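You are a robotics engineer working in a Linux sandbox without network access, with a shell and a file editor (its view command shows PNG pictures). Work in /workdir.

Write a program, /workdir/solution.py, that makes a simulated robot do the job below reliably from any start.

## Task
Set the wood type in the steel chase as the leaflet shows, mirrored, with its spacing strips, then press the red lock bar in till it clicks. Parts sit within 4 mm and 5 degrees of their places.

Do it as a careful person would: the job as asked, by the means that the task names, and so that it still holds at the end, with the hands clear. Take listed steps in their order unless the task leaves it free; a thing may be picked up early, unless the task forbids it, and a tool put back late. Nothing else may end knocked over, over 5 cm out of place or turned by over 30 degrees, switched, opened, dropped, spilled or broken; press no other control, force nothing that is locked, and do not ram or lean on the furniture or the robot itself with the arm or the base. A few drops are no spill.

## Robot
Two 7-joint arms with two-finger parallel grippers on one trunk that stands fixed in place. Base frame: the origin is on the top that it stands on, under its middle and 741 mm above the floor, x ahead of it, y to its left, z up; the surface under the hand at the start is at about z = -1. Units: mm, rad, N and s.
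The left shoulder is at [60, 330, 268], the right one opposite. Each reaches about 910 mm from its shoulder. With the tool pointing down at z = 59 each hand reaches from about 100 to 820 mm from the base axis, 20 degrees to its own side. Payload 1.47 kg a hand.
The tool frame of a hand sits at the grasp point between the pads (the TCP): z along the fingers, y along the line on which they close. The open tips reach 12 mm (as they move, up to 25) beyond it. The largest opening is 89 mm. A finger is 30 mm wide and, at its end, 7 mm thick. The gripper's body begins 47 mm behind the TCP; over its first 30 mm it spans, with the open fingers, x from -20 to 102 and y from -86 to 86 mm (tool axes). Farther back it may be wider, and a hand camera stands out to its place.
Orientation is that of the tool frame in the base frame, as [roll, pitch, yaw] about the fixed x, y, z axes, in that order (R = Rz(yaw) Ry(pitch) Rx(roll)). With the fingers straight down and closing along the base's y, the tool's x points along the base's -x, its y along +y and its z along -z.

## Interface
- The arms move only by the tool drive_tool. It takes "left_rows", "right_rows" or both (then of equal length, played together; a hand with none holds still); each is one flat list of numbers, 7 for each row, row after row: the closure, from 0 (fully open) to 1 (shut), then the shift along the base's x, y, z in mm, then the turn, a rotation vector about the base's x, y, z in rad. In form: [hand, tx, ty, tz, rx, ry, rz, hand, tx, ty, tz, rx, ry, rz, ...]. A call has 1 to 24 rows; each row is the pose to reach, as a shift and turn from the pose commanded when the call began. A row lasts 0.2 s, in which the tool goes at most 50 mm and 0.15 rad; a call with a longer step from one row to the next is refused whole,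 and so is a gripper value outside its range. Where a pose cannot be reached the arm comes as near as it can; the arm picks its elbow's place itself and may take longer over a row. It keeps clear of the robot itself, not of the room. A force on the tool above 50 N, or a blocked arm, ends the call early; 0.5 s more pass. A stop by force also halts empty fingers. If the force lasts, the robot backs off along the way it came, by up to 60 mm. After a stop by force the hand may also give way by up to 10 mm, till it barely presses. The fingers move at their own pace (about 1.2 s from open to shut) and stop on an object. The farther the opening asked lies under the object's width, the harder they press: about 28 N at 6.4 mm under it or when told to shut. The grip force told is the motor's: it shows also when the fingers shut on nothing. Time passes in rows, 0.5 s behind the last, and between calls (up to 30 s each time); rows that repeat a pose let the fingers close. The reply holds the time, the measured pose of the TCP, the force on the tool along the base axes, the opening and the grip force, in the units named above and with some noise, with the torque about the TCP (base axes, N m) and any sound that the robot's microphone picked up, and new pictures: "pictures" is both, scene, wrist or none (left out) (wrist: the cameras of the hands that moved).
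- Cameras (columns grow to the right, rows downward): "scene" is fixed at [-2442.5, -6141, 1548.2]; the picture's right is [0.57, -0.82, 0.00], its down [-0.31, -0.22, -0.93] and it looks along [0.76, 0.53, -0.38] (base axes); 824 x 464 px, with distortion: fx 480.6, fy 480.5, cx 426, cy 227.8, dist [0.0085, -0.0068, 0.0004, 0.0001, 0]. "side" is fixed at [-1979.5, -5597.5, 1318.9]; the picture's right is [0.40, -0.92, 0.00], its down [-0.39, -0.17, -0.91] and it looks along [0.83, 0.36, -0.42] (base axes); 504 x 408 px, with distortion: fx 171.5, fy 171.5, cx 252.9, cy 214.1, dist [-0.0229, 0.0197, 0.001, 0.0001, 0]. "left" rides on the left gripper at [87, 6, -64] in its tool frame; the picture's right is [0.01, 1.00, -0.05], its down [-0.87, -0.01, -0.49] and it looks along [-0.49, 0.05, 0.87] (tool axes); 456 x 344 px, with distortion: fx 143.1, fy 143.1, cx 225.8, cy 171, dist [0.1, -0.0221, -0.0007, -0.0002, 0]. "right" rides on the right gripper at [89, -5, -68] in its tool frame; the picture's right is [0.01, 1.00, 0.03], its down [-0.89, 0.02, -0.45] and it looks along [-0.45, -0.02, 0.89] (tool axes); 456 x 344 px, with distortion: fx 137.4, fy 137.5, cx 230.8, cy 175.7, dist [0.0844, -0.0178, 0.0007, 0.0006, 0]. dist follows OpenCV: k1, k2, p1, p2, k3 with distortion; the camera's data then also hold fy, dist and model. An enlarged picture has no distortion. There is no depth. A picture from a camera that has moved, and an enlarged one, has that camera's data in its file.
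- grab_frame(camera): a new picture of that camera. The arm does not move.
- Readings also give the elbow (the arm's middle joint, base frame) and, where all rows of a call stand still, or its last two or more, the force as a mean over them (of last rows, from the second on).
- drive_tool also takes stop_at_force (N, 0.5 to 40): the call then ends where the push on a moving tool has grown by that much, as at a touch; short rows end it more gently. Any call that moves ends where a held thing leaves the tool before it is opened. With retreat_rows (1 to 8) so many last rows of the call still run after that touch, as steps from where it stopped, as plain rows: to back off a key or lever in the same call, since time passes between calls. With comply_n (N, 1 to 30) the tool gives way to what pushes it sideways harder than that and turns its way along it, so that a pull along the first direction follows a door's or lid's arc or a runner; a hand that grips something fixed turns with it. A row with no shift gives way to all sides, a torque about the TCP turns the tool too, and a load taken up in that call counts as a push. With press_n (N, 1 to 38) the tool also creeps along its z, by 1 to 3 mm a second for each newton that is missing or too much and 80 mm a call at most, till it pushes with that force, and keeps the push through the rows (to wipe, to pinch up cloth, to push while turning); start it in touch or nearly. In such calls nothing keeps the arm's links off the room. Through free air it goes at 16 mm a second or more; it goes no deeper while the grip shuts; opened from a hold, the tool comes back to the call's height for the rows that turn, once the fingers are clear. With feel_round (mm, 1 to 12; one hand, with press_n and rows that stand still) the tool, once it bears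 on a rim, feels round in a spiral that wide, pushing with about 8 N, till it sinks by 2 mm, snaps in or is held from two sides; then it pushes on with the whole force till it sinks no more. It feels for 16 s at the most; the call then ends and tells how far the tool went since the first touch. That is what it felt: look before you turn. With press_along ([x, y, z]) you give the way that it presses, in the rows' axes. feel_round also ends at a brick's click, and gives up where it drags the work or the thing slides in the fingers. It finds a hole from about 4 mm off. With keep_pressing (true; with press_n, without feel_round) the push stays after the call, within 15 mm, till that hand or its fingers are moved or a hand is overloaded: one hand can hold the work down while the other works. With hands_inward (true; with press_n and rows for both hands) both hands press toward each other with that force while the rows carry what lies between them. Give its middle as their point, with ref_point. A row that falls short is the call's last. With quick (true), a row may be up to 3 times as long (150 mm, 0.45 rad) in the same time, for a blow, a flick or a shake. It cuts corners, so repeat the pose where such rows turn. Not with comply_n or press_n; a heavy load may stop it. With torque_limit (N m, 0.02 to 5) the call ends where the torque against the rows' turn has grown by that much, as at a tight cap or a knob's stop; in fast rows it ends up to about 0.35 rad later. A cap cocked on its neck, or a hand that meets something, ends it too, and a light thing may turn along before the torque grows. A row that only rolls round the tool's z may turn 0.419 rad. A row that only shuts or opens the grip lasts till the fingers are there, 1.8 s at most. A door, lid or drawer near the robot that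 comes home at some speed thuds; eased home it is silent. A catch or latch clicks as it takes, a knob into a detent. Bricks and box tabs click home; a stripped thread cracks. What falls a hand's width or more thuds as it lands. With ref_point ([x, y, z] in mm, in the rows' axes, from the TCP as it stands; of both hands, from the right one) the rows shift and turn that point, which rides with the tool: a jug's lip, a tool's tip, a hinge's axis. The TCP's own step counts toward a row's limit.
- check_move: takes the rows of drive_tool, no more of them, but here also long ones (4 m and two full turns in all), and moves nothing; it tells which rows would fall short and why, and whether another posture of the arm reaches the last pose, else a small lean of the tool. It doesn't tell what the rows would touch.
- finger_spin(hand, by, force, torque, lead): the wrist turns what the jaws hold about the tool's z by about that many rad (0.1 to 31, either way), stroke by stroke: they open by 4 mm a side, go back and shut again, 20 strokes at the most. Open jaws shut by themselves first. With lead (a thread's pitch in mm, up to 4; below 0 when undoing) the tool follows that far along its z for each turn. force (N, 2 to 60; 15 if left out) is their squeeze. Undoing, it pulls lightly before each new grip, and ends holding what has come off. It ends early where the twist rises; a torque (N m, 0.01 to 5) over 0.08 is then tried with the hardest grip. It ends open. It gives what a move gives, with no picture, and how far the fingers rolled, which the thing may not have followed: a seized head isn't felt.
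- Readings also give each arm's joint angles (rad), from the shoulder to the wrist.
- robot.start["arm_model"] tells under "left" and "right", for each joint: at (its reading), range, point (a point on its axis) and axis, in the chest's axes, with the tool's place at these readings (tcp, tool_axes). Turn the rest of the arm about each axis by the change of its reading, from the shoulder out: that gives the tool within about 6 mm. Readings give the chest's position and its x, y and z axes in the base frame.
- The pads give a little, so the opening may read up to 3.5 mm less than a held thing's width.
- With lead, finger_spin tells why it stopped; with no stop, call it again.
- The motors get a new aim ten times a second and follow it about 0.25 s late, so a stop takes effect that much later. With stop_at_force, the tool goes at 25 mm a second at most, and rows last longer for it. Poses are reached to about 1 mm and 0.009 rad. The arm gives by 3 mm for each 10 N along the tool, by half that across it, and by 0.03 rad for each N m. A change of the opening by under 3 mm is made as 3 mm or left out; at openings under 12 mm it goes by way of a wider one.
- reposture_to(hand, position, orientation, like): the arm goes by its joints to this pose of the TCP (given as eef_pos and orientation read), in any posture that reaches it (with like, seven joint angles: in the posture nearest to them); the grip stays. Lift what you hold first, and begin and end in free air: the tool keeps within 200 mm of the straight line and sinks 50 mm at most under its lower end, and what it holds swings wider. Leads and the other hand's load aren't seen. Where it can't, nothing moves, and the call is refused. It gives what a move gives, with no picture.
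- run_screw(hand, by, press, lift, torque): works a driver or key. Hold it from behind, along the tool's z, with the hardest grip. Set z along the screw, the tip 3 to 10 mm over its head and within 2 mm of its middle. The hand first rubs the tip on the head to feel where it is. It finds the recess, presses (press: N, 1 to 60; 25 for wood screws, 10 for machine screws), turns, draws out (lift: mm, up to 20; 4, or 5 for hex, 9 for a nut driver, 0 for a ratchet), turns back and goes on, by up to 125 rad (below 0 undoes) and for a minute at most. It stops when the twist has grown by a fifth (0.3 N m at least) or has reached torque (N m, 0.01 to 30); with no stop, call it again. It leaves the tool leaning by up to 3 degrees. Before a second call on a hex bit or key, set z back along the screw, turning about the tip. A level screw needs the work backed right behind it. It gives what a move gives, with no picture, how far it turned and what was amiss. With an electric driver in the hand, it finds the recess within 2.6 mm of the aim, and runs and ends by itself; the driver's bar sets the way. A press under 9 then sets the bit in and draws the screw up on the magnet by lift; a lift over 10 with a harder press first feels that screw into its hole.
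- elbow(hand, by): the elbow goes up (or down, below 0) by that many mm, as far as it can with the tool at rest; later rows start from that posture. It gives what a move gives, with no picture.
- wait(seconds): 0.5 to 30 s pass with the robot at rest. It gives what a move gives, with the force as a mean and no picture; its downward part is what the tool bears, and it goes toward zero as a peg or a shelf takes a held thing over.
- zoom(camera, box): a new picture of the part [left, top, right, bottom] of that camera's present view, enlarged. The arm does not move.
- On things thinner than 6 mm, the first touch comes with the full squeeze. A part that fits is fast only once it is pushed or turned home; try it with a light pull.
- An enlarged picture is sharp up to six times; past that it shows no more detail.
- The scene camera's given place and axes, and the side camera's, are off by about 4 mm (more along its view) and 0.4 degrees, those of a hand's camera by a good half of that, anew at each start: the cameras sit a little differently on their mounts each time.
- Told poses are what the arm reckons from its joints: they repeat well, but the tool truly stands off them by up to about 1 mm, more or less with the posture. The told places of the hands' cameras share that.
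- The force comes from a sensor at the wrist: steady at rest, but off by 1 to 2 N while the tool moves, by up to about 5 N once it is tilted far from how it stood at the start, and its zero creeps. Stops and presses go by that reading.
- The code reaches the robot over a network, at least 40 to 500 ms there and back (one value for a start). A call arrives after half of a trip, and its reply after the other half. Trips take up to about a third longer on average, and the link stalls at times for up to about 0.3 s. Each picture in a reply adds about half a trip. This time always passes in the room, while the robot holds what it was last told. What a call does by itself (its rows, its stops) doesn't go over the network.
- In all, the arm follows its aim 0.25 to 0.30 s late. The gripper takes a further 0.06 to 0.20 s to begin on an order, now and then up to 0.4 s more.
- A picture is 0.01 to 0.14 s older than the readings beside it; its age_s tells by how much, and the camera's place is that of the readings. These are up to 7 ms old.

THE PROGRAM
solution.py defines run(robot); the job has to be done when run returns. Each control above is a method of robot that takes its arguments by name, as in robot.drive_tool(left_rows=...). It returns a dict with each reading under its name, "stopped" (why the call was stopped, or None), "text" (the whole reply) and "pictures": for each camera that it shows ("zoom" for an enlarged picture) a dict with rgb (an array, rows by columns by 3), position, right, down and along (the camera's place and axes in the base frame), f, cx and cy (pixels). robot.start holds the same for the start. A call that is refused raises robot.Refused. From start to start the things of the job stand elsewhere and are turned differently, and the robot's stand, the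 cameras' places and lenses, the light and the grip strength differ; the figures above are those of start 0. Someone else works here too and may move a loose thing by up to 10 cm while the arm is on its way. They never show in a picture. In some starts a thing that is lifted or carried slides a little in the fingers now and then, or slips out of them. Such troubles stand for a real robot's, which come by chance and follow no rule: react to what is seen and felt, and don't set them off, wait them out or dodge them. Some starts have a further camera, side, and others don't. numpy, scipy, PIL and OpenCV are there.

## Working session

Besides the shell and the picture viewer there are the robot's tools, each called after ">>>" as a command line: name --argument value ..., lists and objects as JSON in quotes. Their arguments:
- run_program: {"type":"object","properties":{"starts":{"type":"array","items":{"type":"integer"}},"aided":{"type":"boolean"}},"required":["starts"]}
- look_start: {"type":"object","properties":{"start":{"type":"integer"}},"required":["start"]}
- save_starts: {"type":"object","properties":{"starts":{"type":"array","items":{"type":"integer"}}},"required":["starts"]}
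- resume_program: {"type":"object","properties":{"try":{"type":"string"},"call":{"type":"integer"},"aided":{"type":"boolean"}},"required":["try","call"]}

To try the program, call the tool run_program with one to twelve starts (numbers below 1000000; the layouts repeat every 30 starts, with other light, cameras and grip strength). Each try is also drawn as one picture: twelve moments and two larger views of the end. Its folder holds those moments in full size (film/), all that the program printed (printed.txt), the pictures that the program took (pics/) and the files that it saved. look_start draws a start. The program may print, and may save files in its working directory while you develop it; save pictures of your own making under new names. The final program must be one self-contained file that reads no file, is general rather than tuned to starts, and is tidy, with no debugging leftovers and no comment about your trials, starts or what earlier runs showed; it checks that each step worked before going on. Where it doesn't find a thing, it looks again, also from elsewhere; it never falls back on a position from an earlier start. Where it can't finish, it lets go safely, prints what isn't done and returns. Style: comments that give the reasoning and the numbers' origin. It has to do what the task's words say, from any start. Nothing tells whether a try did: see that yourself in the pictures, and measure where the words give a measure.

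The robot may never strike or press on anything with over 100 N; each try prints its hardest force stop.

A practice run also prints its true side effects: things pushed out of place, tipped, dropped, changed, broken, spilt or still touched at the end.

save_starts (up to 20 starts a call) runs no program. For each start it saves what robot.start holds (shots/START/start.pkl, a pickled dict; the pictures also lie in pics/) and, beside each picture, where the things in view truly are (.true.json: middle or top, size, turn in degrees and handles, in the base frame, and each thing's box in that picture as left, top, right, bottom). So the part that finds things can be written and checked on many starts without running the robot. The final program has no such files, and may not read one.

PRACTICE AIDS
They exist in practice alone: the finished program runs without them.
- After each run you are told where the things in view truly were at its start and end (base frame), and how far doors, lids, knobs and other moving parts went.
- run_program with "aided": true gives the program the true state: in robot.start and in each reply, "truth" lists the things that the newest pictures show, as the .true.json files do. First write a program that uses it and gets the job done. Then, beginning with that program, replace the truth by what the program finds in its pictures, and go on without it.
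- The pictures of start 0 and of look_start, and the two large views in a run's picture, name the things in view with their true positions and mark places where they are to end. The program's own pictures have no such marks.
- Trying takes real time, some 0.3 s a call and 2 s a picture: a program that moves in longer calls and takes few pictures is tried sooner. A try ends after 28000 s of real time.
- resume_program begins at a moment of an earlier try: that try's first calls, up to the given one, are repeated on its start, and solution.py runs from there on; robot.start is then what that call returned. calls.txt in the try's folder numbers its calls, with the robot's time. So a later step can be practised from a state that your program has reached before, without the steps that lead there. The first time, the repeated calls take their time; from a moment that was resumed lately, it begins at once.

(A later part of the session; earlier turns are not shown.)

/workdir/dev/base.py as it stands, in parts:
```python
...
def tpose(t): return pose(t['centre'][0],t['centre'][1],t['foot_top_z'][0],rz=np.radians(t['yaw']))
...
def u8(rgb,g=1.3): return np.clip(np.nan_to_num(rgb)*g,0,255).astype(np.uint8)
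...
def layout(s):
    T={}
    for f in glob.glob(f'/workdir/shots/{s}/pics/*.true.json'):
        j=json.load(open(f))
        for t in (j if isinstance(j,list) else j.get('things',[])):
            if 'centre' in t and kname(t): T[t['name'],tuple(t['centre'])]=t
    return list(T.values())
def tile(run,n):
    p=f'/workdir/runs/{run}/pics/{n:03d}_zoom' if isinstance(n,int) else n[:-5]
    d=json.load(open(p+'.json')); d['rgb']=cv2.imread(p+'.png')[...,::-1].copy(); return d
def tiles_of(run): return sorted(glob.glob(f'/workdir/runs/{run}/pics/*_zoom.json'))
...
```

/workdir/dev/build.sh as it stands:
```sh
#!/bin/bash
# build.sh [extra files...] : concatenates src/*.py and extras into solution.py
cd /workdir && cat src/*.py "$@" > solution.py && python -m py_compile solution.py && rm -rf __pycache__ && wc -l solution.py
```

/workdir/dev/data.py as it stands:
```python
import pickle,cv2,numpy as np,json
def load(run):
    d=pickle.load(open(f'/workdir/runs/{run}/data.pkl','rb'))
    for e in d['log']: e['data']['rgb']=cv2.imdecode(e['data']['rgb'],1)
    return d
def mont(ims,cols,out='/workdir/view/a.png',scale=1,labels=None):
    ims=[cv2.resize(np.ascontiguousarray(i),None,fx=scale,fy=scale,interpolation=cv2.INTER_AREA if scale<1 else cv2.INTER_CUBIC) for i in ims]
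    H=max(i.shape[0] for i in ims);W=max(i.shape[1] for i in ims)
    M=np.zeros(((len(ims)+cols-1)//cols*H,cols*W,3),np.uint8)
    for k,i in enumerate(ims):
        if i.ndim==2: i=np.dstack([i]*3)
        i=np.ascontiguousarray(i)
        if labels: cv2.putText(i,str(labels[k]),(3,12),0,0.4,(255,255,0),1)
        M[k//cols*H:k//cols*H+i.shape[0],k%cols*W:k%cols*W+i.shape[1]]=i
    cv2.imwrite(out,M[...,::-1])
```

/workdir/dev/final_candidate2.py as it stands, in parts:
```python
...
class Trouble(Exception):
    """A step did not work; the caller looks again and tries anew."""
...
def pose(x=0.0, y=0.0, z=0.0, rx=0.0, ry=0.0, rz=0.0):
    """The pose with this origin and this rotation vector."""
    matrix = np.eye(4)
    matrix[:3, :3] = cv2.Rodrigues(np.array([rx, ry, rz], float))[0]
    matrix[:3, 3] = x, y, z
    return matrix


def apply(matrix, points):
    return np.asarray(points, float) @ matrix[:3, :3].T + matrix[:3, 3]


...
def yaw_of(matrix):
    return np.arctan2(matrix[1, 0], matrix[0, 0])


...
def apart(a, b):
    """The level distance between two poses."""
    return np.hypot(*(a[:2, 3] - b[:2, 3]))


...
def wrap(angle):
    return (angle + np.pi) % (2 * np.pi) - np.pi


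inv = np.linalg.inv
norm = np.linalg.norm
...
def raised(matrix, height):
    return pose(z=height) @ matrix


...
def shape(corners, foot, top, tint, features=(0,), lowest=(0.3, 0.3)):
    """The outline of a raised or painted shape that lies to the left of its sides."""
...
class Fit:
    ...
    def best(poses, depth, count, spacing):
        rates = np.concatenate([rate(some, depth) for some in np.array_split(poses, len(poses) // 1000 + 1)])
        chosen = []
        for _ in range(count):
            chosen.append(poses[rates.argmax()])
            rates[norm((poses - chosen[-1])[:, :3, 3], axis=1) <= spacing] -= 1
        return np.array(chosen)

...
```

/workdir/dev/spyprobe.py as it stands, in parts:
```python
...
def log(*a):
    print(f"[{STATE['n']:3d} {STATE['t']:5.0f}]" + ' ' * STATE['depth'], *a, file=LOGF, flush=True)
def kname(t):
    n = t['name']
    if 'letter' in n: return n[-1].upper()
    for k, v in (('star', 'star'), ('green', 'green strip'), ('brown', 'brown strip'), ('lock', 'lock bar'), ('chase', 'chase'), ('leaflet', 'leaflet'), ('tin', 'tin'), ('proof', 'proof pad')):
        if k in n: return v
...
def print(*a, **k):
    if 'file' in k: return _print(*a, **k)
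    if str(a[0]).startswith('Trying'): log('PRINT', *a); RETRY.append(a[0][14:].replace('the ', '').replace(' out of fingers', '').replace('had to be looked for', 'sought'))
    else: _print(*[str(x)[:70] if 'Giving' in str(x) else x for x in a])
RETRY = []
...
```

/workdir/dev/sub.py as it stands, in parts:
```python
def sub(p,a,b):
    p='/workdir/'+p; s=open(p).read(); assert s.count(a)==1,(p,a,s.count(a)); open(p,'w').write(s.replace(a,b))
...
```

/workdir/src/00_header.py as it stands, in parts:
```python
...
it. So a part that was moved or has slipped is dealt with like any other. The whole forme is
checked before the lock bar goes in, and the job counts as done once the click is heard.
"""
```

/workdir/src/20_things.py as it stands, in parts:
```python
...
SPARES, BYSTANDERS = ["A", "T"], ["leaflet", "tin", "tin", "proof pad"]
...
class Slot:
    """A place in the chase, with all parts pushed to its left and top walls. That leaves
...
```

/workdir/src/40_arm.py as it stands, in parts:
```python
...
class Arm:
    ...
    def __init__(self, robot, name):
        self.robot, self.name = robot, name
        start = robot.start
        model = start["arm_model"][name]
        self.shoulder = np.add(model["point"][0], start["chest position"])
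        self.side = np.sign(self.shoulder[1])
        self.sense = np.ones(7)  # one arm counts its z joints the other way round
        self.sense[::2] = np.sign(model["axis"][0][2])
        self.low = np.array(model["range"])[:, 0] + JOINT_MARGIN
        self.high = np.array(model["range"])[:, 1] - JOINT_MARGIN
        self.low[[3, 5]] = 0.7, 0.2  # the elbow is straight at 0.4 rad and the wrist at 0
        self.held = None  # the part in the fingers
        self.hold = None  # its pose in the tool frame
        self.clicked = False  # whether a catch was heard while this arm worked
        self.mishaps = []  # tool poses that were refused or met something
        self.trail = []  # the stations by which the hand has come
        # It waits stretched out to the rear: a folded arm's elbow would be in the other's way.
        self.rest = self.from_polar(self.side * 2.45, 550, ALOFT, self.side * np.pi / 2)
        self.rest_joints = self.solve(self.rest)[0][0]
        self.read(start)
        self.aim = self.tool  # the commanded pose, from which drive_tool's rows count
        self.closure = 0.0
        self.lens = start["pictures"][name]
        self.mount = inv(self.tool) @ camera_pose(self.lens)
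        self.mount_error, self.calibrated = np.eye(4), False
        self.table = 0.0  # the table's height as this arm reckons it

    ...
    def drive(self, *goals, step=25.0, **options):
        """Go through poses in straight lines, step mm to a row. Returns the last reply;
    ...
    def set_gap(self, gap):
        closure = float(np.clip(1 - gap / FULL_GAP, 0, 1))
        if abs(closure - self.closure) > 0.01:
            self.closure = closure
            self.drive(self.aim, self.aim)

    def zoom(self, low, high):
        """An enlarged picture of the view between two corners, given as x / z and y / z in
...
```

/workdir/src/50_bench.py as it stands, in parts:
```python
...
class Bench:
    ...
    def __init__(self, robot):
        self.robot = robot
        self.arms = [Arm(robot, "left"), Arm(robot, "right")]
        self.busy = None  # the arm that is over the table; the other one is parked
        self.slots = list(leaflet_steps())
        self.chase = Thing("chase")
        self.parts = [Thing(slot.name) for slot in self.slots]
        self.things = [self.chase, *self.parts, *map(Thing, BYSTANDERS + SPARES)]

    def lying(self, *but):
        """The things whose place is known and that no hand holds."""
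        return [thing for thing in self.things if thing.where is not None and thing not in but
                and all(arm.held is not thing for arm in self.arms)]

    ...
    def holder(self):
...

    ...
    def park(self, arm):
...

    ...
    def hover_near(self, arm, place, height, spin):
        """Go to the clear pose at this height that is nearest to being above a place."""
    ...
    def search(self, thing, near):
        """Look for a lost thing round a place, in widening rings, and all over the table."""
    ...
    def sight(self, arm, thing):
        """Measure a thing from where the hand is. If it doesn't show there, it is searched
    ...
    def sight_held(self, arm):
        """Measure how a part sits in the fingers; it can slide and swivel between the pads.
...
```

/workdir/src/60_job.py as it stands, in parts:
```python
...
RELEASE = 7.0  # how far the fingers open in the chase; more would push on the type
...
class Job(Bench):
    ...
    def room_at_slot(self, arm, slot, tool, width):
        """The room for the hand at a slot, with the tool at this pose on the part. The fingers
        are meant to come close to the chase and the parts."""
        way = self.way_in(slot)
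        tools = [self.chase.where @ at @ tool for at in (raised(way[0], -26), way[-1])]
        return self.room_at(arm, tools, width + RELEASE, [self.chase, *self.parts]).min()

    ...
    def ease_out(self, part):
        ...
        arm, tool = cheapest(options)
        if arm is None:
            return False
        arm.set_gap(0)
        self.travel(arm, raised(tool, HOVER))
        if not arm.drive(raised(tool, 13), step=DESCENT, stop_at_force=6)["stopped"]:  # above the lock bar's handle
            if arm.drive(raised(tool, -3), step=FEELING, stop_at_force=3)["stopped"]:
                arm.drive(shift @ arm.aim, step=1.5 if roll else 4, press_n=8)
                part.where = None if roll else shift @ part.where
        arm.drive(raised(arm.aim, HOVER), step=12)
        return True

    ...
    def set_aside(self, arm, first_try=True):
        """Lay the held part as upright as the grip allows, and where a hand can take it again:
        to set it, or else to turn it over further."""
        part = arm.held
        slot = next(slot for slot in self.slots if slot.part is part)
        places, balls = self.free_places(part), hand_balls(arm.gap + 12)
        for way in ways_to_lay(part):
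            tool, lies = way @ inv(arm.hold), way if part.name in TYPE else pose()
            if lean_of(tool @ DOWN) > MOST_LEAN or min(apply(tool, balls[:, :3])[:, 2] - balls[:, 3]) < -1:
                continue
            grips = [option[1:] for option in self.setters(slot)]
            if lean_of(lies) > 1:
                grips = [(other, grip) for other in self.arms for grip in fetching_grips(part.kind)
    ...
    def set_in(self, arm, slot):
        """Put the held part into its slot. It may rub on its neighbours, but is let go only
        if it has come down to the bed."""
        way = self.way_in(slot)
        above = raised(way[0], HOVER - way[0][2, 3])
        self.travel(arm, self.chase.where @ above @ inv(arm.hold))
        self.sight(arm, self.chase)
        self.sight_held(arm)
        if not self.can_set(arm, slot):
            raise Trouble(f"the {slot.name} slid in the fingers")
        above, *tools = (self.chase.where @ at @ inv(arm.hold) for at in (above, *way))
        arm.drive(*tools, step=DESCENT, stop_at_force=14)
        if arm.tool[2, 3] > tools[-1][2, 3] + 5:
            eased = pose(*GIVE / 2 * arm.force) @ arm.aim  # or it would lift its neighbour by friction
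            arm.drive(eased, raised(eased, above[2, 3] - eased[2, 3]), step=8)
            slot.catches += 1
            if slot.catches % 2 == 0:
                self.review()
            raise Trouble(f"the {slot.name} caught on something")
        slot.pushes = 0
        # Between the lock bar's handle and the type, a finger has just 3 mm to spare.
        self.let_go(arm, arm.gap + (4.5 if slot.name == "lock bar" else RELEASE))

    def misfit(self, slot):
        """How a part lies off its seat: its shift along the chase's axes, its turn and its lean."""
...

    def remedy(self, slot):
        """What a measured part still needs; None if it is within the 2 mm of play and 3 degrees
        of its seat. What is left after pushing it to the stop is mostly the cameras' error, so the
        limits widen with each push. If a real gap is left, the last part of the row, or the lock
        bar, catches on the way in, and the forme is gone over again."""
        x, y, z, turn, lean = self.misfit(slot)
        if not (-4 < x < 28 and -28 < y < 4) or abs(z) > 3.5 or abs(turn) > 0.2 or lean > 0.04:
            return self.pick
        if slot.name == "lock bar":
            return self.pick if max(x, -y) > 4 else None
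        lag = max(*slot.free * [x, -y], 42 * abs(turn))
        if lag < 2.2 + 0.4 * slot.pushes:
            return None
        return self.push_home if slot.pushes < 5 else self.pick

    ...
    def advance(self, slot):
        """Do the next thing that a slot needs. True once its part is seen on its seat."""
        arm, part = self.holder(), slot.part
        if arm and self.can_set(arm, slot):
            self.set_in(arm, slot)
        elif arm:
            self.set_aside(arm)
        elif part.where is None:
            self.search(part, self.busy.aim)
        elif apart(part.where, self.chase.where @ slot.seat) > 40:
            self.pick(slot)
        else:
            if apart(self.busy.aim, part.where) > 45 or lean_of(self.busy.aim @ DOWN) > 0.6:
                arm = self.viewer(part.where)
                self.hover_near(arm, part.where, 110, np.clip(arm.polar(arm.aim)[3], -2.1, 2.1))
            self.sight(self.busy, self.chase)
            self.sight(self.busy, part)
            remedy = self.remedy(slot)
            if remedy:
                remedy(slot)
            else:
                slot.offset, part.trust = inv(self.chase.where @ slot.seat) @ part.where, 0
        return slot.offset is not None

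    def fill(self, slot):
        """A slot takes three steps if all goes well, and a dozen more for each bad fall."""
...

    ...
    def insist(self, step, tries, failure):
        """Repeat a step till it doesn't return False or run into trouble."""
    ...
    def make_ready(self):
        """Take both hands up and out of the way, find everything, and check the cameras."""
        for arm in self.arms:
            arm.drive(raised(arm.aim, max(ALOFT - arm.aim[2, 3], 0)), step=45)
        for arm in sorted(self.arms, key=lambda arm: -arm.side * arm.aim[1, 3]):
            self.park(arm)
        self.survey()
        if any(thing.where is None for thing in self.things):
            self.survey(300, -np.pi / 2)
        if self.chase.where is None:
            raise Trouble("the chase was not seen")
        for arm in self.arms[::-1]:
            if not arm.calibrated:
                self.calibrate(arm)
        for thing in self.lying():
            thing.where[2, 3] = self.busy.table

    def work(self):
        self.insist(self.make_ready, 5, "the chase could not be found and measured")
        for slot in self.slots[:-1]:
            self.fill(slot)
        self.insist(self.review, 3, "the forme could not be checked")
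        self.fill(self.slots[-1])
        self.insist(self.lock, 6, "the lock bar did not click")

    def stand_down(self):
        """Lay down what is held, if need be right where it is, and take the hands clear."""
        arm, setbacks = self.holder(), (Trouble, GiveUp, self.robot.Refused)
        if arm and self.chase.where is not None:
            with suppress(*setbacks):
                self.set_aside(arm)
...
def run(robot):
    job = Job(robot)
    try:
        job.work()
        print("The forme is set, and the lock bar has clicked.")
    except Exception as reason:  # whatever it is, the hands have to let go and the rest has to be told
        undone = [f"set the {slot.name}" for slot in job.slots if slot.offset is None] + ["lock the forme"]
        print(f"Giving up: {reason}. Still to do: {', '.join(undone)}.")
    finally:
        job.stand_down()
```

```bash
cd /workdir/dev; sed -n '/^class Slot/,/def __init__/p' ../src/20_things.py; cat > /tmp/e.py <<'E'
from sub import *
p='src/60_job.py'
sub('src/40_arm.py','''        self.trail = []  #''','''        self.falls = []  # tool poses at which a part slipped out
        self.trail = []  #''')
sub('src/40_arm.py','''            part.where = None
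            raise Trouble(f"the {part.name} slipped''','''            part.where = None
            self.falls.append(self.tool)
            raise Trouble(f"the {part.name} slipped''')
sub('src/50_bench.py','''BYSTANDERS + SPARES)]
''','''BYSTANDERS + SPARES)]
        self.homes = {}  # where each spare letter stood at first
        self.strays = []  # slots on the table, for spare letters that may have been knocked aside
''')
sub(p,'''width + RELEASE, [self.chase, *self.parts]).min()''','''width + RELEASE, [self.chase, slot.part, *self.parts]).min()''')
sub(p,'''next(slot for slot in self.slots if slot.part is part)''','''next(slot for slot in self.slots + self.strays if slot.part is part)''')
sub(p,'''        self.sight(arm, self.chase)
        self.sight_held(arm)
''','''        if slot in self.slots:
            self.sight(arm, self.chase)
        self.sight_held(arm)
''')
sub(p,'''            if slot.catches % 2 == 0:
''','''            if slot in self.slots and slot.catches % 2 == 0:
''')
sub(p,'''        x, y, z, turn, lean = self.misfit(slot)
''','''        x, y, z, turn, lean = self.misfit(slot)
        if slot in self.strays:  # well within the 5 cm and 30 degrees that other things may be off
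            return self.pick if np.hypot(x, y) > 30 or abs(turn) > 0.35 or lean > 0.2 else None
''')
sub(p,'''            self.sight(self.busy, self.chase)
''','''            if slot in self.slots:
                self.sight(self.busy, self.chase)
''')
sub(p,'''            thing.where[2, 3] = self.busy.table

''','''            thing.where[2, 3] = self.busy.table
        self.homes = {thing: thing.where for thing in self.lying() if thing.name in SPARES}

    def tidy_up(self):
        """A falling part can shoot a spare letter across the table. Each that stood within about
        a strip's length of a fall is looked at, and put back if need be."""
        for spare, home in self.homes.items():
            if any(apart(fall, home) < 200 for arm in self.arms for fall in arm.falls):
                slot = Slot(spare.name, 0, 0, free=(True, True))
                slot.part, slot.seat = spare, inv(self.chase.where) @ home
                self.strays.append(slot)
                self.search(spare, home if spare.where is None else spare.where)
                self.fill(slot)

''')
sub(p,'''"the lock bar did not click")
''','''"the lock bar did not click")
        self.tidy_up()
''')
sub(p,'''        undone = [f"set the {slot.name}" for slot in job.slots if slot.offset is None] + ["lock the forme"]
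''','''        undone = [f"set the {slot.name}" for slot in job.slots if slot.offset is None]
        undone += ["lock the forme"] * (not any(arm.clicked for arm in job.arms))
        undone += [f"put the spare {slot.name} back" for slot in job.strays if slot.offset is None]
''')
sub('src/00_header.py','''checked before the lock bar goes in, and the job counts as done once the click is heard.
''','''checked before the lock bar goes in, and counts as locked once the click is heard. Last, a
spare letter that a falling part has knocked aside is put back.
''')
E
PYTHONPATH=.:$PYTHONPATH python /tmp/e.py
cat > stray.py <<'E'


def probe(J, robot, cases):
    J.homes = {t: t.where for t in J.lying() if t.name in SPARES}
    for a in J.arms:
        if a is not J.busy: J.park(a)
    for name, x, y, rz, rx, h in cases:
        spare = next(t for t in J.things if t.name == name); home = J.homes[spare]
        slot = Slot(name, 0, 0, free=(True, True)); slot.part, slot.seat = spare, inv(J.chase.where) @ home; J.strays = [slot]
        J.remedy = lambda s: J.pick
        def get():
            if J.holder(): return True
            J.advance(slot); return False
        def drop():
            J.insist(get, 8, 'get'); arm = J.holder(); J.busy.zoom((-.5, -.5), (.5, .2))
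            c = pose(*arm.aim[:3, 3]); arm.drive(pose(x, y, h) @ c @ pose(rz=rz) @ inv(c) @ arm.aim @ pose(ry=rx), step=15)
            arm.held = None; spare.where = home; arm.set_gap(arm.gap + 25); arm.falls[:] = [arm.tool]; arm.drive(raised(arm.aim, 40))
        J.insist(drop, 3, 'drop'); del J.remedy; J.strays = []
        RETRY.clear(); n = STATE['n']; log('DROPPED', name)
        def true():
            J.busy.zoom((-.9, -.6), (.9, .4)); t = next((t for t in TRUTH['now'] if kname(t) == name), None)
            return t and (np.round(apply(inv(home), t['centre'])).tolist(), round(np.degrees(wrap(np.radians(t['yaw']) - yaw_of(home)))), t['tilt'])
        a = true()
        try: J.tidy_up()
        finally:
            J.hover_near(J.busy, home, 150, 0)
            print(name, n, STATE['n'] - n, a, '->', true(), *[f'{k}x{len(list(g))}'.replace('x1', '') for k, g in itertools.groupby(RETRY)][:8]); RETRY.clear()
    J.stand_down()
E
python mkprobe.py 037_start62 481 'probe(J, robot, [("T", 30, -90, 0, 0, -30), ("A", 0, 0, 0.8, 0, -35), ("T", 20, -50, 0.3, 0.9, 0), ("A", 30, -70, -0.5, 1.0, 30), ("T", 0, 0, 0.6, -0.8, 20)])' && cat stray.py >> spyprobe.py; cd ..; dev/build.sh dev/spyprobe.py
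```

```text
class Slot:
    """A place in the chase, with all parts pushed to its left and top walls. That leaves
    2 mm of play at the end of each row and behind the lock bar."""

    def __init__(self, name, x, y, turn=0.0, free=(False, True)):
2090 solution.py
```

>>> resume_program --try "037_start62" --call 481 --aided true

```text
start 62: the program ran to its end; ended at 1581 s after 296 calls; force stops 0; side effects: none; picture: runs/049_start62/film.png
truly, at the start (base frame, mm): steel chase middle [269.0, 271.0, 6.0], turned -92.0 degrees; green spacing strip middle [489.0, -42.0, 4.0], turned -23.0 degrees; brown spacing strip middle [340.0, 687.0, 4.0], turned -3.0 degrees; brown spacing strip middle [336.0, 441.0, 4.0], turned -1.0 degrees; wood letter c middle [82.0, 446.0, 9.0], turned 172.0 degrees; wood letter u middle [84.0, 117.0, 9.0], turned 111.0 degrees; wood letter r middle [495.0, -192.0, 9.0], turned 96.0 degrees; wood letter r middle [337.0, 41.0, 9.0], turned 108.0 degrees; wood letter y middle [342.0, 513.0, 9.0], turned 77.0 degrees; wood letter w middle [147.0, 503.0, 9.0], turned 9.0 degrees; wood letter e middle [282.0, -54.0, 9.0], turned -90.0 degrees; wood letter e middle [430.0, 91.0, 9.0], turned 18.0 degrees; wood letter k middle [228.0, 523.0, 9.0], turned 73.0 degrees; star block middle [121.0, 687.0, 9.0], turned -168.0 degrees; lock bar middle [338.0, -178.0, 8.0], turned 58.0 degrees; wood letter t middle [385.0, -40.0, 9.0], turned -105.0 degrees
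truly, at the end (base frame, mm): steel chase middle [269.0, 271.0, 6.0], turned -92.0 degrees; green spacing strip middle [272.0, 351.0, 8.0], turned 88.0 degrees; brown spacing strip middle [271.0, 261.0, 8.0], turned 88.0 degrees; brown spacing strip middle [333.0, 259.0, 8.0], turned 88.0 degrees; wood letter c middle [300.0, 195.0, 13.0], turned -92.0 degrees; wood letter u middle [301.0, 225.0, 13.0], turned -92.0 degrees; wood letter r middle [302.0, 256.0, 13.0], turned -92.0 degrees; wood letter r middle [303.0, 288.0, 13.0], turned -92.0 degrees; wood letter y middle [304.0, 322.0, 13.0], turned -92.0 degrees; wood letter w middle [238.0, 206.0, 13.0], turned -92.0 degrees; wood letter e middle [239.0, 240.0, 13.0], turned -92.0 degrees; wood letter e middle [240.0, 264.0, 13.0], turned -92.0 degrees; wood letter k middle [241.0, 293.0, 13.0], turned -92.0 degrees; star block middle [242.0, 326.0, 13.0], turned -92.0 degrees; lock bar middle [338.0, -178.0, 8.0], turned 58.0 degrees
T 15 33 ([78.0, 51.0, 11.0], 0, 0) -> ([-1.0, -1.0, 11.0], 0, 0)
A 62 35 ([-3.0, 2.0, 11.0], 46, 0) -> ([1.0, 0.0, 11.0], 0, 0)
T 111 73 ([52.0, 64.0, 11.0], 172, 180) -> ([5.0, 16.0, 11.0], 15, 0) right arm has no clear way.
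A 198 44 ([145.0, -30.0, 11.0], 6, 0) -> ([1.0, 0.0, 11.0], 1, 0)
T 256 35 ([51.0, 18.0, 18.0], 49, 18) -> ([-1.0, -0.0, 11.0], 1, 0)
[]
```

```bash
cd /workdir; dev/build.sh dev/spy.py
```

```text
2046 solution.py
```

>>> run_program --starts '[4117,4149,4086,74,75,79,98,100]' --aided true

```text
start 4117: the program ran to its end; ended at 768 s after 440 calls; force stops 1, the hardest at 50 N; side effects: none; picture: runs/050_start4117/film.png
truly, at the start (base frame, mm): steel chase middle [308.0, 168.0, 5.0], turned -104.0 degrees; green spacing strip middle [282.0, 631.0, 3.0], turned -117.0 degrees; brown spacing strip middle [476.0, 357.0, 3.0], turned -117.0 degrees; brown spacing strip middle [507.0, -138.0, 3.0], turned -27.0 degrees; wood letter c middle [264.0, 412.0, 8.0], turned 129.0 degrees; wood letter u middle [497.0, 233.0, 8.0], turned 3.0 degrees; wood letter r middle [373.0, -266.0, 8.0], turned 164.0 degrees; wood letter y middle [225.0, 331.0, 8.0], turned 154.0 degrees; wood letter w middle [432.0, 549.0, 8.0], turned -83.0 degrees; wood letter e middle [472.0, 78.0, 8.0], turned 153.0 degrees; wood letter e middle [476.0, -30.0, 8.0], turned -19.0 degrees; star block middle [328.0, 320.0, 8.0], turned 175.0 degrees; lock bar middle [203.0, -316.0, 7.0], turned 130.0 degrees; leaflet middle [649.0, 92.0, 129.0], turned -100.0 degrees; wood letter t middle [335.0, -209.0, 8.0], turned -42.0 degrees; red poster ink tin middle [725.0, 433.0, 27.0], turned -108.0 degrees
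truly, at the end (base frame, mm): steel chase middle [308.0, 168.0, 5.0], turned -104.0 degrees; green spacing strip middle [328.0, 246.0, 7.0], turned 76.0 degrees; brown spacing strip middle [369.0, 142.0, 7.0], turned 76.0 degrees; brown spacing strip middle [308.0, 157.0, 7.0], turned -104.0 degrees; wood letter c middle [323.0, 86.0, 12.0], turned -104.0 degrees; wood letter u middle [330.0, 116.0, 12.0], turned -104.0 degrees; wood letter r middle [345.0, 177.0, 12.0], turned -104.0 degrees; wood letter r middle [338.0, 146.0, 12.0], turned -104.0 degrees; wood letter y middle [353.0, 210.0, 12.0], turned -104.0 degrees; wood letter w middle [265.0, 110.0, 12.0], turned -104.0 degrees; wood letter e middle [279.0, 167.0, 12.0], turned -104.0 degrees; wood letter e middle [273.0, 144.0, 12.0], turned -104.0 degrees; wood letter k middle [286.0, 195.0, 12.0], turned -104.0 degrees; star block middle [294.0, 227.0, 12.0], turned 76.0 degrees; lock bar middle [245.0, 173.0, 11.0], turned -104.0 degrees
The forme is set, and the lock bar has clicked.
R:
set 14 real 1038 cpu 55

start 4149: the program ran to its end; ended at 1079 s after 511 calls; force stops 0; side effects: none; picture: runs/050_start4149/film.png
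truly, at the start (base frame, mm): steel chase middle [282.0, -12.0, 3.0], turned -94.0 degrees; green spacing strip middle [316.0, 426.0, 1.0], turned 84.0 degrees; brown spacing strip middle [404.0, 227.0, 1.0], turned 31.0 degrees; brown spacing strip middle [315.0, -525.0, 1.0], turned -167.0 degrees; wood letter c middle [156.0, 137.0, 7.0], turned -131.0 degrees; wood letter u middle [252.0, 169.0, 7.0], turned 16.0 degrees; wood letter r middle [160.0, -144.0, 7.0], turned 21.0 degrees; wood letter r middle [176.0, -233.0, 7.0], turned -30.0 degrees; wood letter y middle [428.0, -71.0, 7.0], turned 72.0 degrees; wood letter w middle [383.0, 330.0, 7.0], turned -13.0 degrees; wood letter e middle [158.0, 324.0, 7.0], turned -35.0 degrees; wood letter e middle [492.0, 418.0, 7.0], turned 60.0 degrees; wood letter k middle [311.0, 246.0, 7.0], turned -174.0 degrees; star block middle [418.0, -341.0, 7.0], turned -22.0 degrees; lock bar middle [263.0, -365.0, 6.0], turned -7.0 degrees; wood letter t middle [350.0, -266.0, 7.0], turned -112.0 degrees
truly, at the end (base frame, mm): steel chase middle [282.0, -12.0, 3.0], turned -94.0 degrees; green spacing strip middle [287.0, 67.0, 5.0], turned -94.0 degrees; brown spacing strip middle [346.0, -26.0, 5.0], turned -94.0 degrees; brown spacing strip middle [284.0, -23.0, 5.0], turned -94.0 degrees; wood letter c middle [311.0, -89.0, 11.0], turned -94.0 degrees; wood letter u middle [312.0, -60.0, 11.0], turned -94.0 degrees; wood letter r middle [316.0, 3.0, 11.0], turned -94.0 degrees; wood letter r middle [314.0, -29.0, 11.0], turned -94.0 degrees; wood letter y middle [319.0, 37.0, 11.0], turned -94.0 degrees; wood letter w middle [249.0, -78.0, 11.0], turned -94.0 degrees; wood letter e middle [253.0, -19.0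, 11.0], turned -94.0 degrees; wood letter e middle [251.0, -43.0, 11.0], turned -94.0 degrees; wood letter k middle [255.0, 10.0, 11.0], turned -94.0 degrees; star block middle [257.0, 43.0, 11.0], turned -94.0 degrees; lock bar middle [219.0, -19.0, 10.0], turned -93.0 degrees
The forme is set, and the lock bar has clicked.
R: left arm fell short of a pose.x3 left arm has no clear way.x2 W slipped.
set 14 real 1314 cpu 67

start 4086: the program ran to its end; ended at 983 s after 570 calls; force stops 0; side effects: none; picture: runs/050_start4086/film.png
truly, at the start (base frame, mm): steel chase middle [246.0, 178.0, 8.0], turned -92.0 degrees; green spacing strip middle [487.0, 1.0, 6.0], turned -2.0 degrees; brown spacing strip middle [605.0, 483.0, 6.0], turned -135.0 degrees; brown spacing strip middle [244.0, 403.0, 6.0], turned 105.0 degrees; wood letter c middle [221.0, 581.0, 11.0], turned -9.0 degrees; wood letter u middle [395.0, 468.0, 11.0], turned -125.0 degrees; wood letter r middle [443.0, 338.0, 11.0], turned 30.0 degrees; wood letter r middle [264.0, -378.0, 11.0], turned 108.0 degrees; wood letter y middle [483.0, 183.0, 11.0], turned 22.0 degrees; wood letter w middle [180.0, -216.0, 11.0], turned 148.0 degrees; wood letter e middle [154.0, -302.0, 11.0], turned 147.0 degrees; wood letter e middle [531.0, 270.0, 11.0], turned 58.0 degrees; star block middle [392.0, 599.0, 11.0], turned -110.0 degrees; lock bar middle [307.0, -257.0, 10.0], turned 46.0 degrees; wood letter a middle [312.0, -40.0, 11.0], turned -109.0 degrees; wood letter t middle [385.0, -87.0, 11.0], turned -114.0 degrees
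truly, at the end (base frame, mm): steel chase middle [246.0, 178.0, 8.0], turned -92.0 degrees; green spacing strip middle [249.0, 258.0, 10.0], turned -92.0 degrees; brown spacing strip middle [248.0, 168.0, 10.0], turned -92.0 degrees; brown spacing strip middle [310.0, 166.0, 10.0], turned 88.0 degrees; wood letter c middle [277.0, 101.0, 15.0], turned -92.0 degrees; wood letter u middle [278.0, 132.0, 15.0], turned -92.0 degrees; wood letter r middle [280.0, 195.0, 15.0], turned -92.0 degrees; wood letter r middle [279.0, 163.0, 15.0], turned -92.0 degrees; wood letter y middle [282.0, 229.0, 15.0], turned -92.0 degrees; wood letter w middle [215.0, 112.0, 15.0], turned -92.0 degrees; wood letter e middle [216.0, 147.0, 15.0], turned -92.0 degrees; wood letter e middle [217.0, 171.0, 15.0], turned -92.0 degrees; wood letter k middle [218.0, 200.0, 15.0], turned -92.0 degrees; star block middle [220.0, 233.0, 15.0], turned 88.0 degrees; lock bar middle [183.0, 170.0, 14.0], turned -92.0 degrees
The forme is set, and the lock bar has clicked.
R: brown strip slid in fingers. fingers met something on way down to brown strip. brown strip sought. right arm fell short of a pose.x2
set 14 real 1270 cpu 68

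start 74: the program ran to its end; ended at 777 s after 469 calls; force stops 0; side effects: none; picture: runs/050_start74/film.png
truly, at the start (base frame, mm): steel chase middle [181.0, 37.0, 1.0], turned -1.0 degrees; green spacing strip middle [389.0, 135.0, -1.0], turned -38.0 degrees; brown spacing strip middle [267.0, 381.0, -1.0], turned -28.0 degrees; brown spacing strip middle [296.0, -324.0, -1.0], turned 179.0 degrees; wood letter c middle [427.0, -350.0, 4.0], turned 69.0 degrees; wood letter u middle [401.0, 26.0, 4.0], turned 91.0 degrees; wood letter r middle [421.0, 420.0, 4.0], turned -87.0 degrees; wood letter r middle [239.0, 173.0, 4.0], turned -25.0 degrees; wood letter y middle [132.0, 224.0, 4.0], turned -112.0 degrees; wood letter w middle [365.0, 287.0, 4.0], turned -178.0 degrees; wood letter e middle [260.0, 276.0, 4.0], turned 103.0 degrees; wood letter e middle [-16.0, -242.0, 4.0], turned -54.0 degrees; wood letter k middle [306.0, 576.0, 4.0], turned 97.0 degrees; star block middle [310.0, -136.0, 4.0], turned 120.0 degrees; lock bar middle [414.0, -206.0, 3.0], turned 1.0 degrees; leaflet middle [573.0, 97.0, 125.0], turned -89.0 degrees
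truly, at the end (base frame, mm): steel chase middle [181.0, 37.0, 1.0], turned -1.0 degrees; green spacing strip middle [101.0, 39.0, 3.0], turned 179.0 degrees; brown spacing strip middle [193.0, 102.0, 3.0], turned 179.0 degrees; brown spacing strip middle [191.0, 40.0, 3.0], turned 179.0 degrees; wood letter c middle [257.0, 69.0, 8.0], turned -1.0 degrees; wood letter u middle [227.0, 70.0, 8.0], turned -1.0 degrees; wood letter r middle [196.0, 70.0, 8.0], turned -1.0 degrees; wood letter r middle [164.0, 71.0, 8.0], turned -1.0 degrees; wood letter y middle [130.0, 72.0, 8.0], turned -1.0 degrees; wood letter w middle [247.0, 7.0, 8.0], turned -1.0 degrees; wood letter e middle [188.0, 9.0, 8.0], turned -1.0 degrees; wood letter e middle [212.0, 8.0, 8.0], turned -1.0 degrees; wood letter k middle [159.0, 9.0, 8.0], turned -1.0 degrees; star block middle [126.0, 10.0, 8.0], turned 179.0 degrees; lock bar middle [189.0, -26.0, 7.0], turned -1.0 degrees
The forme is set, and the lock bar has clicked.
R:
set 14 real 1065 cpu 63

start 75: the program ran to its end; ended at 3385 s after 2275 calls; force stops 0; side effects: none; picture: runs/050_start75/film.png
truly, at the start (base frame, mm): steel chase middle [337.0, -155.0, 5.0], turned -47.0 degrees; green spacing strip middle [668.0, -380.0, 3.0], turned -148.0 degrees; wood letter c middle [505.0, -110.0, 9.0], turned -17.0 degrees; wood letter k middle [593.0, -390.0, 9.0], turned 125.0 degrees; lock bar middle [496.0, -516.0, 8.0], turned -107.0 degrees; leaflet middle [509.0, 125.0, 130.0], turned -47.0 degrees; wood letter t middle [598.0, -289.0, 9.0], turned -42.0 degrees; proof pad middle [834.0, -262.0, 3.0], turned -63.0 degrees; wood letter a middle [406.0, -302.0, 9.0], turned -44.0 degrees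; red poster ink tin middle [326.0, 365.0, 27.0], turned -23.0 degrees
truly, at the end (base frame, mm): steel chase middle [366.0, -143.0, 5.0], turned -48.0 degrees; green spacing strip middle [312.0, -84.0, 7.0], turned -48.0 degrees; brown spacing strip middle [420.0, -107.0, 7.0], turned -48.0 degrees; wood letter c middle [441.0, -176.0, 13.0], turned -47.0 degrees; wood letter r middle [378.0, -107.0, 13.0], turned -48.0 degrees; wood letter y middle [355.0, -82.0, 13.0], turned -48.0 degrees; wood letter k middle [593.0, -390.0, 9.0], turned 125.0 degrees; lock bar middle [496.0, -516.0, 8.0], turned -107.0 degrees
Giving up: the brown strip could not be set. Still to do: set the brow
R: views of chase don't agree. no hand could get at brown strip.x59
set 7 real 3836 cpu 328

start 79: the program ran to its end; ended at 1009 s after 550 calls; force stops 0; side effects: none; picture: runs/050_start79/film.png
truly, at the start (base frame, mm): steel chase middle [238.0, -144.0, 3.0], turned -102.0 degrees; green spacing strip middle [402.0, 347.0, 1.0], turned 116.0 degrees; brown spacing strip middle [357.0, 233.0, 1.0], turned 151.0 degrees; brown spacing strip middle [367.0, -416.0, 1.0], turned 155.0 degrees; wood letter c middle [287.0, -319.0, 7.0], turned -54.0 degrees; wood letter u middle [271.0, 376.0, 7.0], turned -41.0 degrees; wood letter r middle [456.0, 157.0, 7.0], turned -37.0 degrees; wood letter r middle [63.0, -421.0, 7.0], turned -119.0 degrees; wood letter y middle [231.0, -502.0, 7.0], turned -172.0 degrees; wood letter w middle [351.0, 144.0, 7.0], turned -136.0 degrees; wood letter e middle [0.0, -136.0, 7.0], turned 171.0 degrees; wood letter e middle [320.0, 22.0, 7.0], turned -71.0 degrees; wood letter k middle [281.0, 130.0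, 7.0], turned -102.0 degrees; lock bar middle [291.0, -639.0, 5.0], turned -92.0 degrees; leaflet middle [547.0, -133.0, 128.0], turned -98.0 degrees; red poster ink tin middle [676.0, 188.0, 25.0], turned -107.0 degrees
truly, at the end (base frame, mm): steel chase middle [238.0, -144.0, 3.0], turned -102.0 degrees; green spacing strip middle [255.0, -66.0, 5.0], turned -102.0 degrees; brown spacing strip middle [239.0, -154.0, 5.0], turned -102.0 degrees; wood letter c middle [255.0, -224.0, 11.0], turned -102.0 degrees; wood letter u middle [262.0, -195.0, 11.0], turned -102.0 degrees; wood letter r middle [268.0, -165.0, 11.0], turned -102.0 degrees; wood letter r middle [275.0, -134.0, 11.0], turned -102.0 degrees; wood letter y middle [282.0, -100.0, 11.0], turned -102.0 degrees; wood letter w middle [196.0, -203.0, 11.0], turned -102.0 degrees; wood letter e middle [204.0, -169.0, 11.0], turned -102.0 degrees; wood letter e middle [209.0, -146.0, 11.0], turned -102.0 degrees; wood letter k middle [215.0, -118.0, 11.0], turned -102.0 degrees; lock bar middle [175.0, -141.0, 10.0], turned -102.0 degrees
The forme is set, and the lock bar has clicked.
R: R slipped. star slipped. E slipped.
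set 14 real 1313 cpu 89

start 98: the program ran to its end; ended at 716 s after 421 calls; force stops 0; side effects: none; picture: runs/050_start98/film.png
truly, at the start (base frame, mm): steel chase middle [321.0, 85.0, 4.0], turned -84.0 degrees; green spacing strip middle [315.0, 372.0, 2.0], turned 4.0 degrees; brown spacing strip middle [357.0, -278.0, 2.0], turned -37.0 degrees; wood letter c middle [406.0, -90.0, 7.0], turned -171.0 degrees; wood letter u middle [533.0, -283.0, 7.0], turned 91.0 degrees; wood letter y middle [349.0, -74.0, 7.0], turned 173.0 degrees; wood letter w middle [482.0, 385.0, 7.0], turned 68.0 degrees; wood letter e middle [306.0, 233.0, 7.0], turned -117.0 degrees; wood letter e middle [444.0, 181.0, 7.0], turned -61.0 degrees; lock bar middle [319.0, -469.0, 6.0], turned 167.0 degrees; red poster ink tin middle [577.0, 466.0, 26.0], turned -136.0 degrees; leaflet middle [624.0, 56.0, 128.0], turned -82.0 degrees; wood letter t middle [379.0, -164.0, 7.0], turned -29.0 degrees; navy poster ink tin middle [587.0, 606.0, 26.0], turned -74.0 degrees; wood letter a middle [290.0, -157.0, 7.0], turned -81.0 degrees
truly, at the end (base frame, mm): steel chase middle [321.0, 85.0, 4.0], turned -84.0 degrees; green spacing strip middle [313.0, 165.0, 6.0], turned 96.0 degrees; brown spacing strip middle [325.0, 75.0, 6.0], turned 96.0 degrees; brown spacing strip middle [386.0, 82.0, 6.0], turned -84.0 degrees; wood letter c middle [362.0, 15.0, 11.0], turned -84.0 degrees; wood letter u middle [359.0, 44.0, 11.0], turned -84.0 degrees; wood letter r middle [353.0, 106.0, 11.0], turned -84.0 degrees; wood letter r middle [356.0, 75.0, 11.0], turned -84.0 degrees; wood letter y middle [349.0, 140.0, 11.0], turned -84.0 degrees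; wood letter w middle [300.0, 16.0, 11.0], turned -84.0 degrees; wood letter e middle [294.0, 74.0, 11.0], turned -84.0 degrees; wood letter e middle [296.0, 50.0, 11.0], turned -84.0 degrees; wood letter k middle [291.0, 103.0, 11.0], turned -84.0 degrees; star block middle [287.0, 136.0, 11.0], turned 96.0 degrees; lock bar middle [260.0, 69.0, 10.0], turned -84.0 degrees
The forme is set, and the lock bar has clicked.
R:
set 14 real 973 cpu 55

start 100: the program ran to its end; ended at 1038 s after 552 calls; force stops 0; side effects: none; picture: runs/050_start100/film.png
truly, at the start (base frame, mm): steel chase middle [278.0, 149.0, 7.0], turned -93.0 degrees; green spacing strip middle [353.0, -189.0, 5.0], turned 175.0 degrees; brown spacing strip middle [212.0, 539.0, 5.0], turned -8.0 degrees; brown spacing strip middle [212.0, 700.0, 5.0], turned 35.0 degrees; wood letter c middle [294.0, 451.0, 11.0], turned -166.0 degrees; wood letter u middle [366.0, -46.0, 11.0], turned 5.0 degrees; wood letter r middle [86.0, -95.0, 11.0], turned -128.0 degrees; wood letter r middle [19.0, 436.0, 11.0], turned 159.0 degrees; wood letter w middle [76.0, 120.0, 11.0], turned -150.0 degrees; wood letter e middle [423.0, 387.0, 11.0], turned 87.0 degrees; wood letter e middle [258.0, 377.0, 11.0], turned 55.0 degrees; wood letter k middle [290.0, -10.0, 11.0], turned -173.0 degrees; star block middle [413.0, 600.0, 11.0], turned 18.0 degrees; lock bar middle [203.0, -180.0, 10.0], turned -11.0 degrees; leaflet middle [569.0, 88.0, 132.0], turned -86.0 degrees; wood letter t middle [283.0, -111.0, 11.0], turned -128.0 degrees
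truly, at the end (base frame, mm): steel chase middle [278.0, 149.0, 7.0], turned -93.0 degrees; green spacing strip middle [282.0, 229.0, 9.0], turned 87.0 degrees; brown spacing strip middle [342.0, 135.0, 9.0], turned 87.0 degrees; brown spacing strip middle [280.0, 138.0, 9.0], turned 87.0 degrees; wood letter c middle [307.0, 72.0, 15.0], turned -93.0 degrees; wood letter u middle [309.0, 102.0, 15.0], turned -93.0 degrees; wood letter r middle [312.0, 165.0, 15.0], turned -93.0 degrees; wood letter r middle [310.0, 133.0, 15.0], turned -93.0 degrees; wood letter w middle [246.0, 83.0, 15.0], turned -93.0 degrees; wood letter e middle [248.0, 118.0, 15.0], turned -93.0 degrees; wood letter e middle [249.0, 142.0, 15.0], turned -93.0 degrees; wood letter k middle [251.0, 171.0, 15.0], turned -93.0 degrees; star block middle [252.0, 204.0, 15.0], turned 87.0 degrees; lock bar middle [215.0, 142.0, 14.0], turned -93.0 degrees
The forme is set, and the lock bar has clicked.
R: green strip slipped. Y slipped.
set 14 real 1312 cpu 73
```

```bash
cd /workdir; grep -n -B3 -A3 'heard' runs/050_start4117/log.txt | cut -c1-200 | head -9; echo; grep -n -m1 -B22 -A3 'PRINT.*no hand' runs/050_start75/log.txt | grep -v ' \. ' | cut -c1-190; grep -c ease_out runs/050_start75/log.txt; grep 'inspected' runs/050_start75/log.txt | tail -1 | cut -c1-190; ls runs/050_start75/round* | head -3
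```

```text
453-[430   742]  sight r chase [308.98 168.5   -1.97] [    3.     7. -1830.] score 0.89 weak 0.53 seen 0.87 err [0.99 0.45 1.03] -0.9deg tilt 0 
454-[431   746]    . drive r 16 [241.8 174.5  52.9] F [ 0.2 -0.1  0.5] gap 0.0 
455-[432   749]    . drive r 19 [241.8 174.3  47.7] F [0.4 0.  1.2] gap 0.0 stopped in row 14: the force
456:[433   753]    . drive r 15 [241.8 174.7  46.3] F [ -6.8 -19.5  39.1] gap 0.0 heard: snap
457-[434   756]    . drive r 8 [242.2 174.   82.8] F [0.2 0.  0.4] gap 0.0 
458-[434   756] stand_down
459-[434   756]  park right

441-[537   796]  inspect brown strip 
445-[546   809]   recognised; missing []
446-[546   809]   inspected brown strip True [ 415.67 -108.2    18.49] [-1193.   529.  -717.] lean 1.27 score 0.67 ev 73 seen 1.00 err [-0.08  2.65 13.25] 0.2deg tilt 0
447-[546   809] pick brown strip
448-[546   809]  search brown strip 
449-[546   809]   inspect brown strip 
453-[555   820]    recognised; missing []
454-[555   820]    inspected brown strip True [ 415.98 -108.94   18.34] [-1169.   515.  -723.] lean 1.24 score 0.68 ev 71 seen 1.00 err [ 0.19  1.88 13.27] 0.2deg tilt 0
455-[555   820]  ease_out brown strip
462-[561   838]  TROUBLE pick no hand could get at the brown strip
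463:[561   838] PRINT Trying again: no hand could get at the brown strip.
464-[561   838] pick brown strip
465-[561   838]  search brown strip 
466-[561   838]   inspect brown strip 
59
[2267  3359]    inspected brown strip True [415.72 -91.16  22.19] [1750. -777. -571.] lean 1.87 score 0.70 ev 84 seen 1.00 err [-8.52 12.   13.4 ] 0.1deg tilt 0
runs/050_start75/round1011.pkl
runs/050_start75/round1025.pkl
runs/050_start75/round1083.pkl
```

```bash
cd /workdir; sed -n 1,446p runs/050_start75/log.txt | grep -E 'recognised|brown|CAL|PRINT|survey' | grep -v 'inspect brown' | cut -c1-175 | uniq -f3 | head -60
```

```text
[  8    20] survey
[ 54    57]  recognised; missing ['brown strip']
[ 54    57] survey  
[106   141]  recognised; missing ['brown strip']
[122   179] CAL right table -2.96 [0.02 0.15 6.79] [3. 1. 5.]
[138   208] PRINT Trying again: the views of the chase don't agree.
[145   220] survey
[191   261]  recognised; missing ['brown strip']
[191   261] survey  
[243   318]  recognised; missing ['brown strip']
[266   366] CAL left table -3.16 [-0.22  0.44 -0.1 ] [-0.  1.  1.]
[300   424] pick brown strip
[303   429]  sight r brown strip [149.13 141.65  -3.29] [  -0.   -1. -732.] score 1.00 weak 1.00 seen 0.93 err [ 0.13 -0.35 -0.29] 0.1deg tilt 0 
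[306   435]  held brown strip tips [-0.27 -0.01  3.24] axis [-2.63  0.02] yaw 3 score 1.00 weak 1.00 seen 0.49 err [-0.01  0.66 -0.12] -0.1deg tilt 0
[307   437] set_in right brown strip
[310   440]  held brown strip tips [ 0.05 -0.16  3.71] axis [-5.62  0.06] yaw 5 score 1.00 weak 1.00 seen 0.49 err [-0.01  0.14 -0.47] 0.0deg tilt 3
[315   449] sight r brown strip [ 406.14 -120.39    1.33] [   0.    0. -837.] score 1.00 weak 1.00 seen 0.93 err [0.14 0.61 0.33] 0.1deg tilt 0 MISFIT [  0.24 -19.59  -0.03  -
[315   449] push_home brown strip
[325   464] sight r brown strip [ 420.43 -107.07    0.83] [   0.   -0. -835.] score 1.00 weak 1.00 seen 0.65 err [ 0.43 -0.07 -0.17] 0.2deg tilt 0 MISFIT [ 0.15 -0.27 -0.53 -0
[468   721] search brown strip 
[477   732]   recognised; missing ['brown strip']
[477   732]   inspected brown strip False NONE lean 0.01 score 1.00 ev 82 seen 0.51 err [ 0.08  0.23 -0.12] 0.7deg tilt 0
[477   732]  survey
[528   784]   recognised; missing ['brown strip']
[537   796]   recognised; missing []
[537   796]   inspected brown strip False [ 419.16 -105.67   12.53] [ -22. -234. 2305.] lean 0.24 score 0.74 ev 73 seen 0.87 
[546   809]   recognised; missing []
[546   809]   inspected brown strip True [ 415.67 -108.2    18.49] [-1193.   529.  -717.] lean 1.27 score 0.67 ev 73 seen 1.00 err [-0.08  2.65 13.25] 0.2deg tilt 0
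```

```bash
cd /workdir/dev; cat > /tmp/v.py <<'E'
from base import *
for s in (15,45,75,105,135):
    L=layout(s); c=[t for t in L if kname(t)=='chase']
    if c:
        C=tpose(c[0]); print(s,c[0]['centre'],c[0]['yaw'],[(t['centre'][:2],np.round(apply(pose(337,-155,0,rz=np.radians(-47))@inv(C),t['centre']))[:2].tolist(),t['yaw']-c[0]['yaw']-47) for t in L if kname(t)=='brown strip'])
run='050_start75'
F=sorted(tiles_of(run),key=lambda f:int(f.split('/')[-1].split('_')[0]))
g=np.stack(np.meshgrid(np.arange(950,-550,-3.),np.arange(1000,-1000,-3.),indexing='ij'),-1); P=np.concatenate([g,np.full(g.shape[:2]+(1,),3.)],-1)
out=[]
for FF in (F[:28],F[28:56]):
    M=np.zeros(g.shape[:2]+(3,),np.uint8); best=np.full(g.shape[:2],1e9)
    for f in FF:
        d=tile(run,f); R=np.array([d['right'],d['down'],d['along']]); q=(P-d['position'])@R.T
        uv=q[...,:2]/np.maximum(q[...,2:],1)*d['f']+[d['cx'],d['cy']]; h,w=d['rgb'].shape[:2]
        dist=norm(P-d['position'],axis=-1); ok=(uv[...,0]>0)&(uv[...,0]<w-1)&(uv[...,1]>0)&(uv[...,1]<h-1)&(dist<best)
        im=cv2.remap(u8(d['rgb']),uv[...,0].astype('f4'),uv[...,1].astype('f4'),cv2.INTER_LINEAR); M[ok]=im[ok]; best[ok]=dist[ok]
    out.append(M)
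cv2.imwrite('/workdir/view/s75.png',np.hstack(out)[...,::-1])
E
PYTHONPATH=.:$PYTHONPATH python /tmp/v.py
```

```text
15 [337.0, -155.0, 4.0] -47.0 [([-65.0, 141.0], [-65.0, 141.0], -10.0), ([149.0, 142.0], [149.0, 142.0], -42.0)]
75 [337.0, -155.0, 5.0] -47.0 []
105 [329.0, -49.0, -1.0] -92.0 [([254.0, 446.0], [-66.0, 142.0], -10.0), ([406.0, 295.0], [148.0, 143.0], -42.0)]
135 [337.0, -155.0, 6.0] -47.0 []
```

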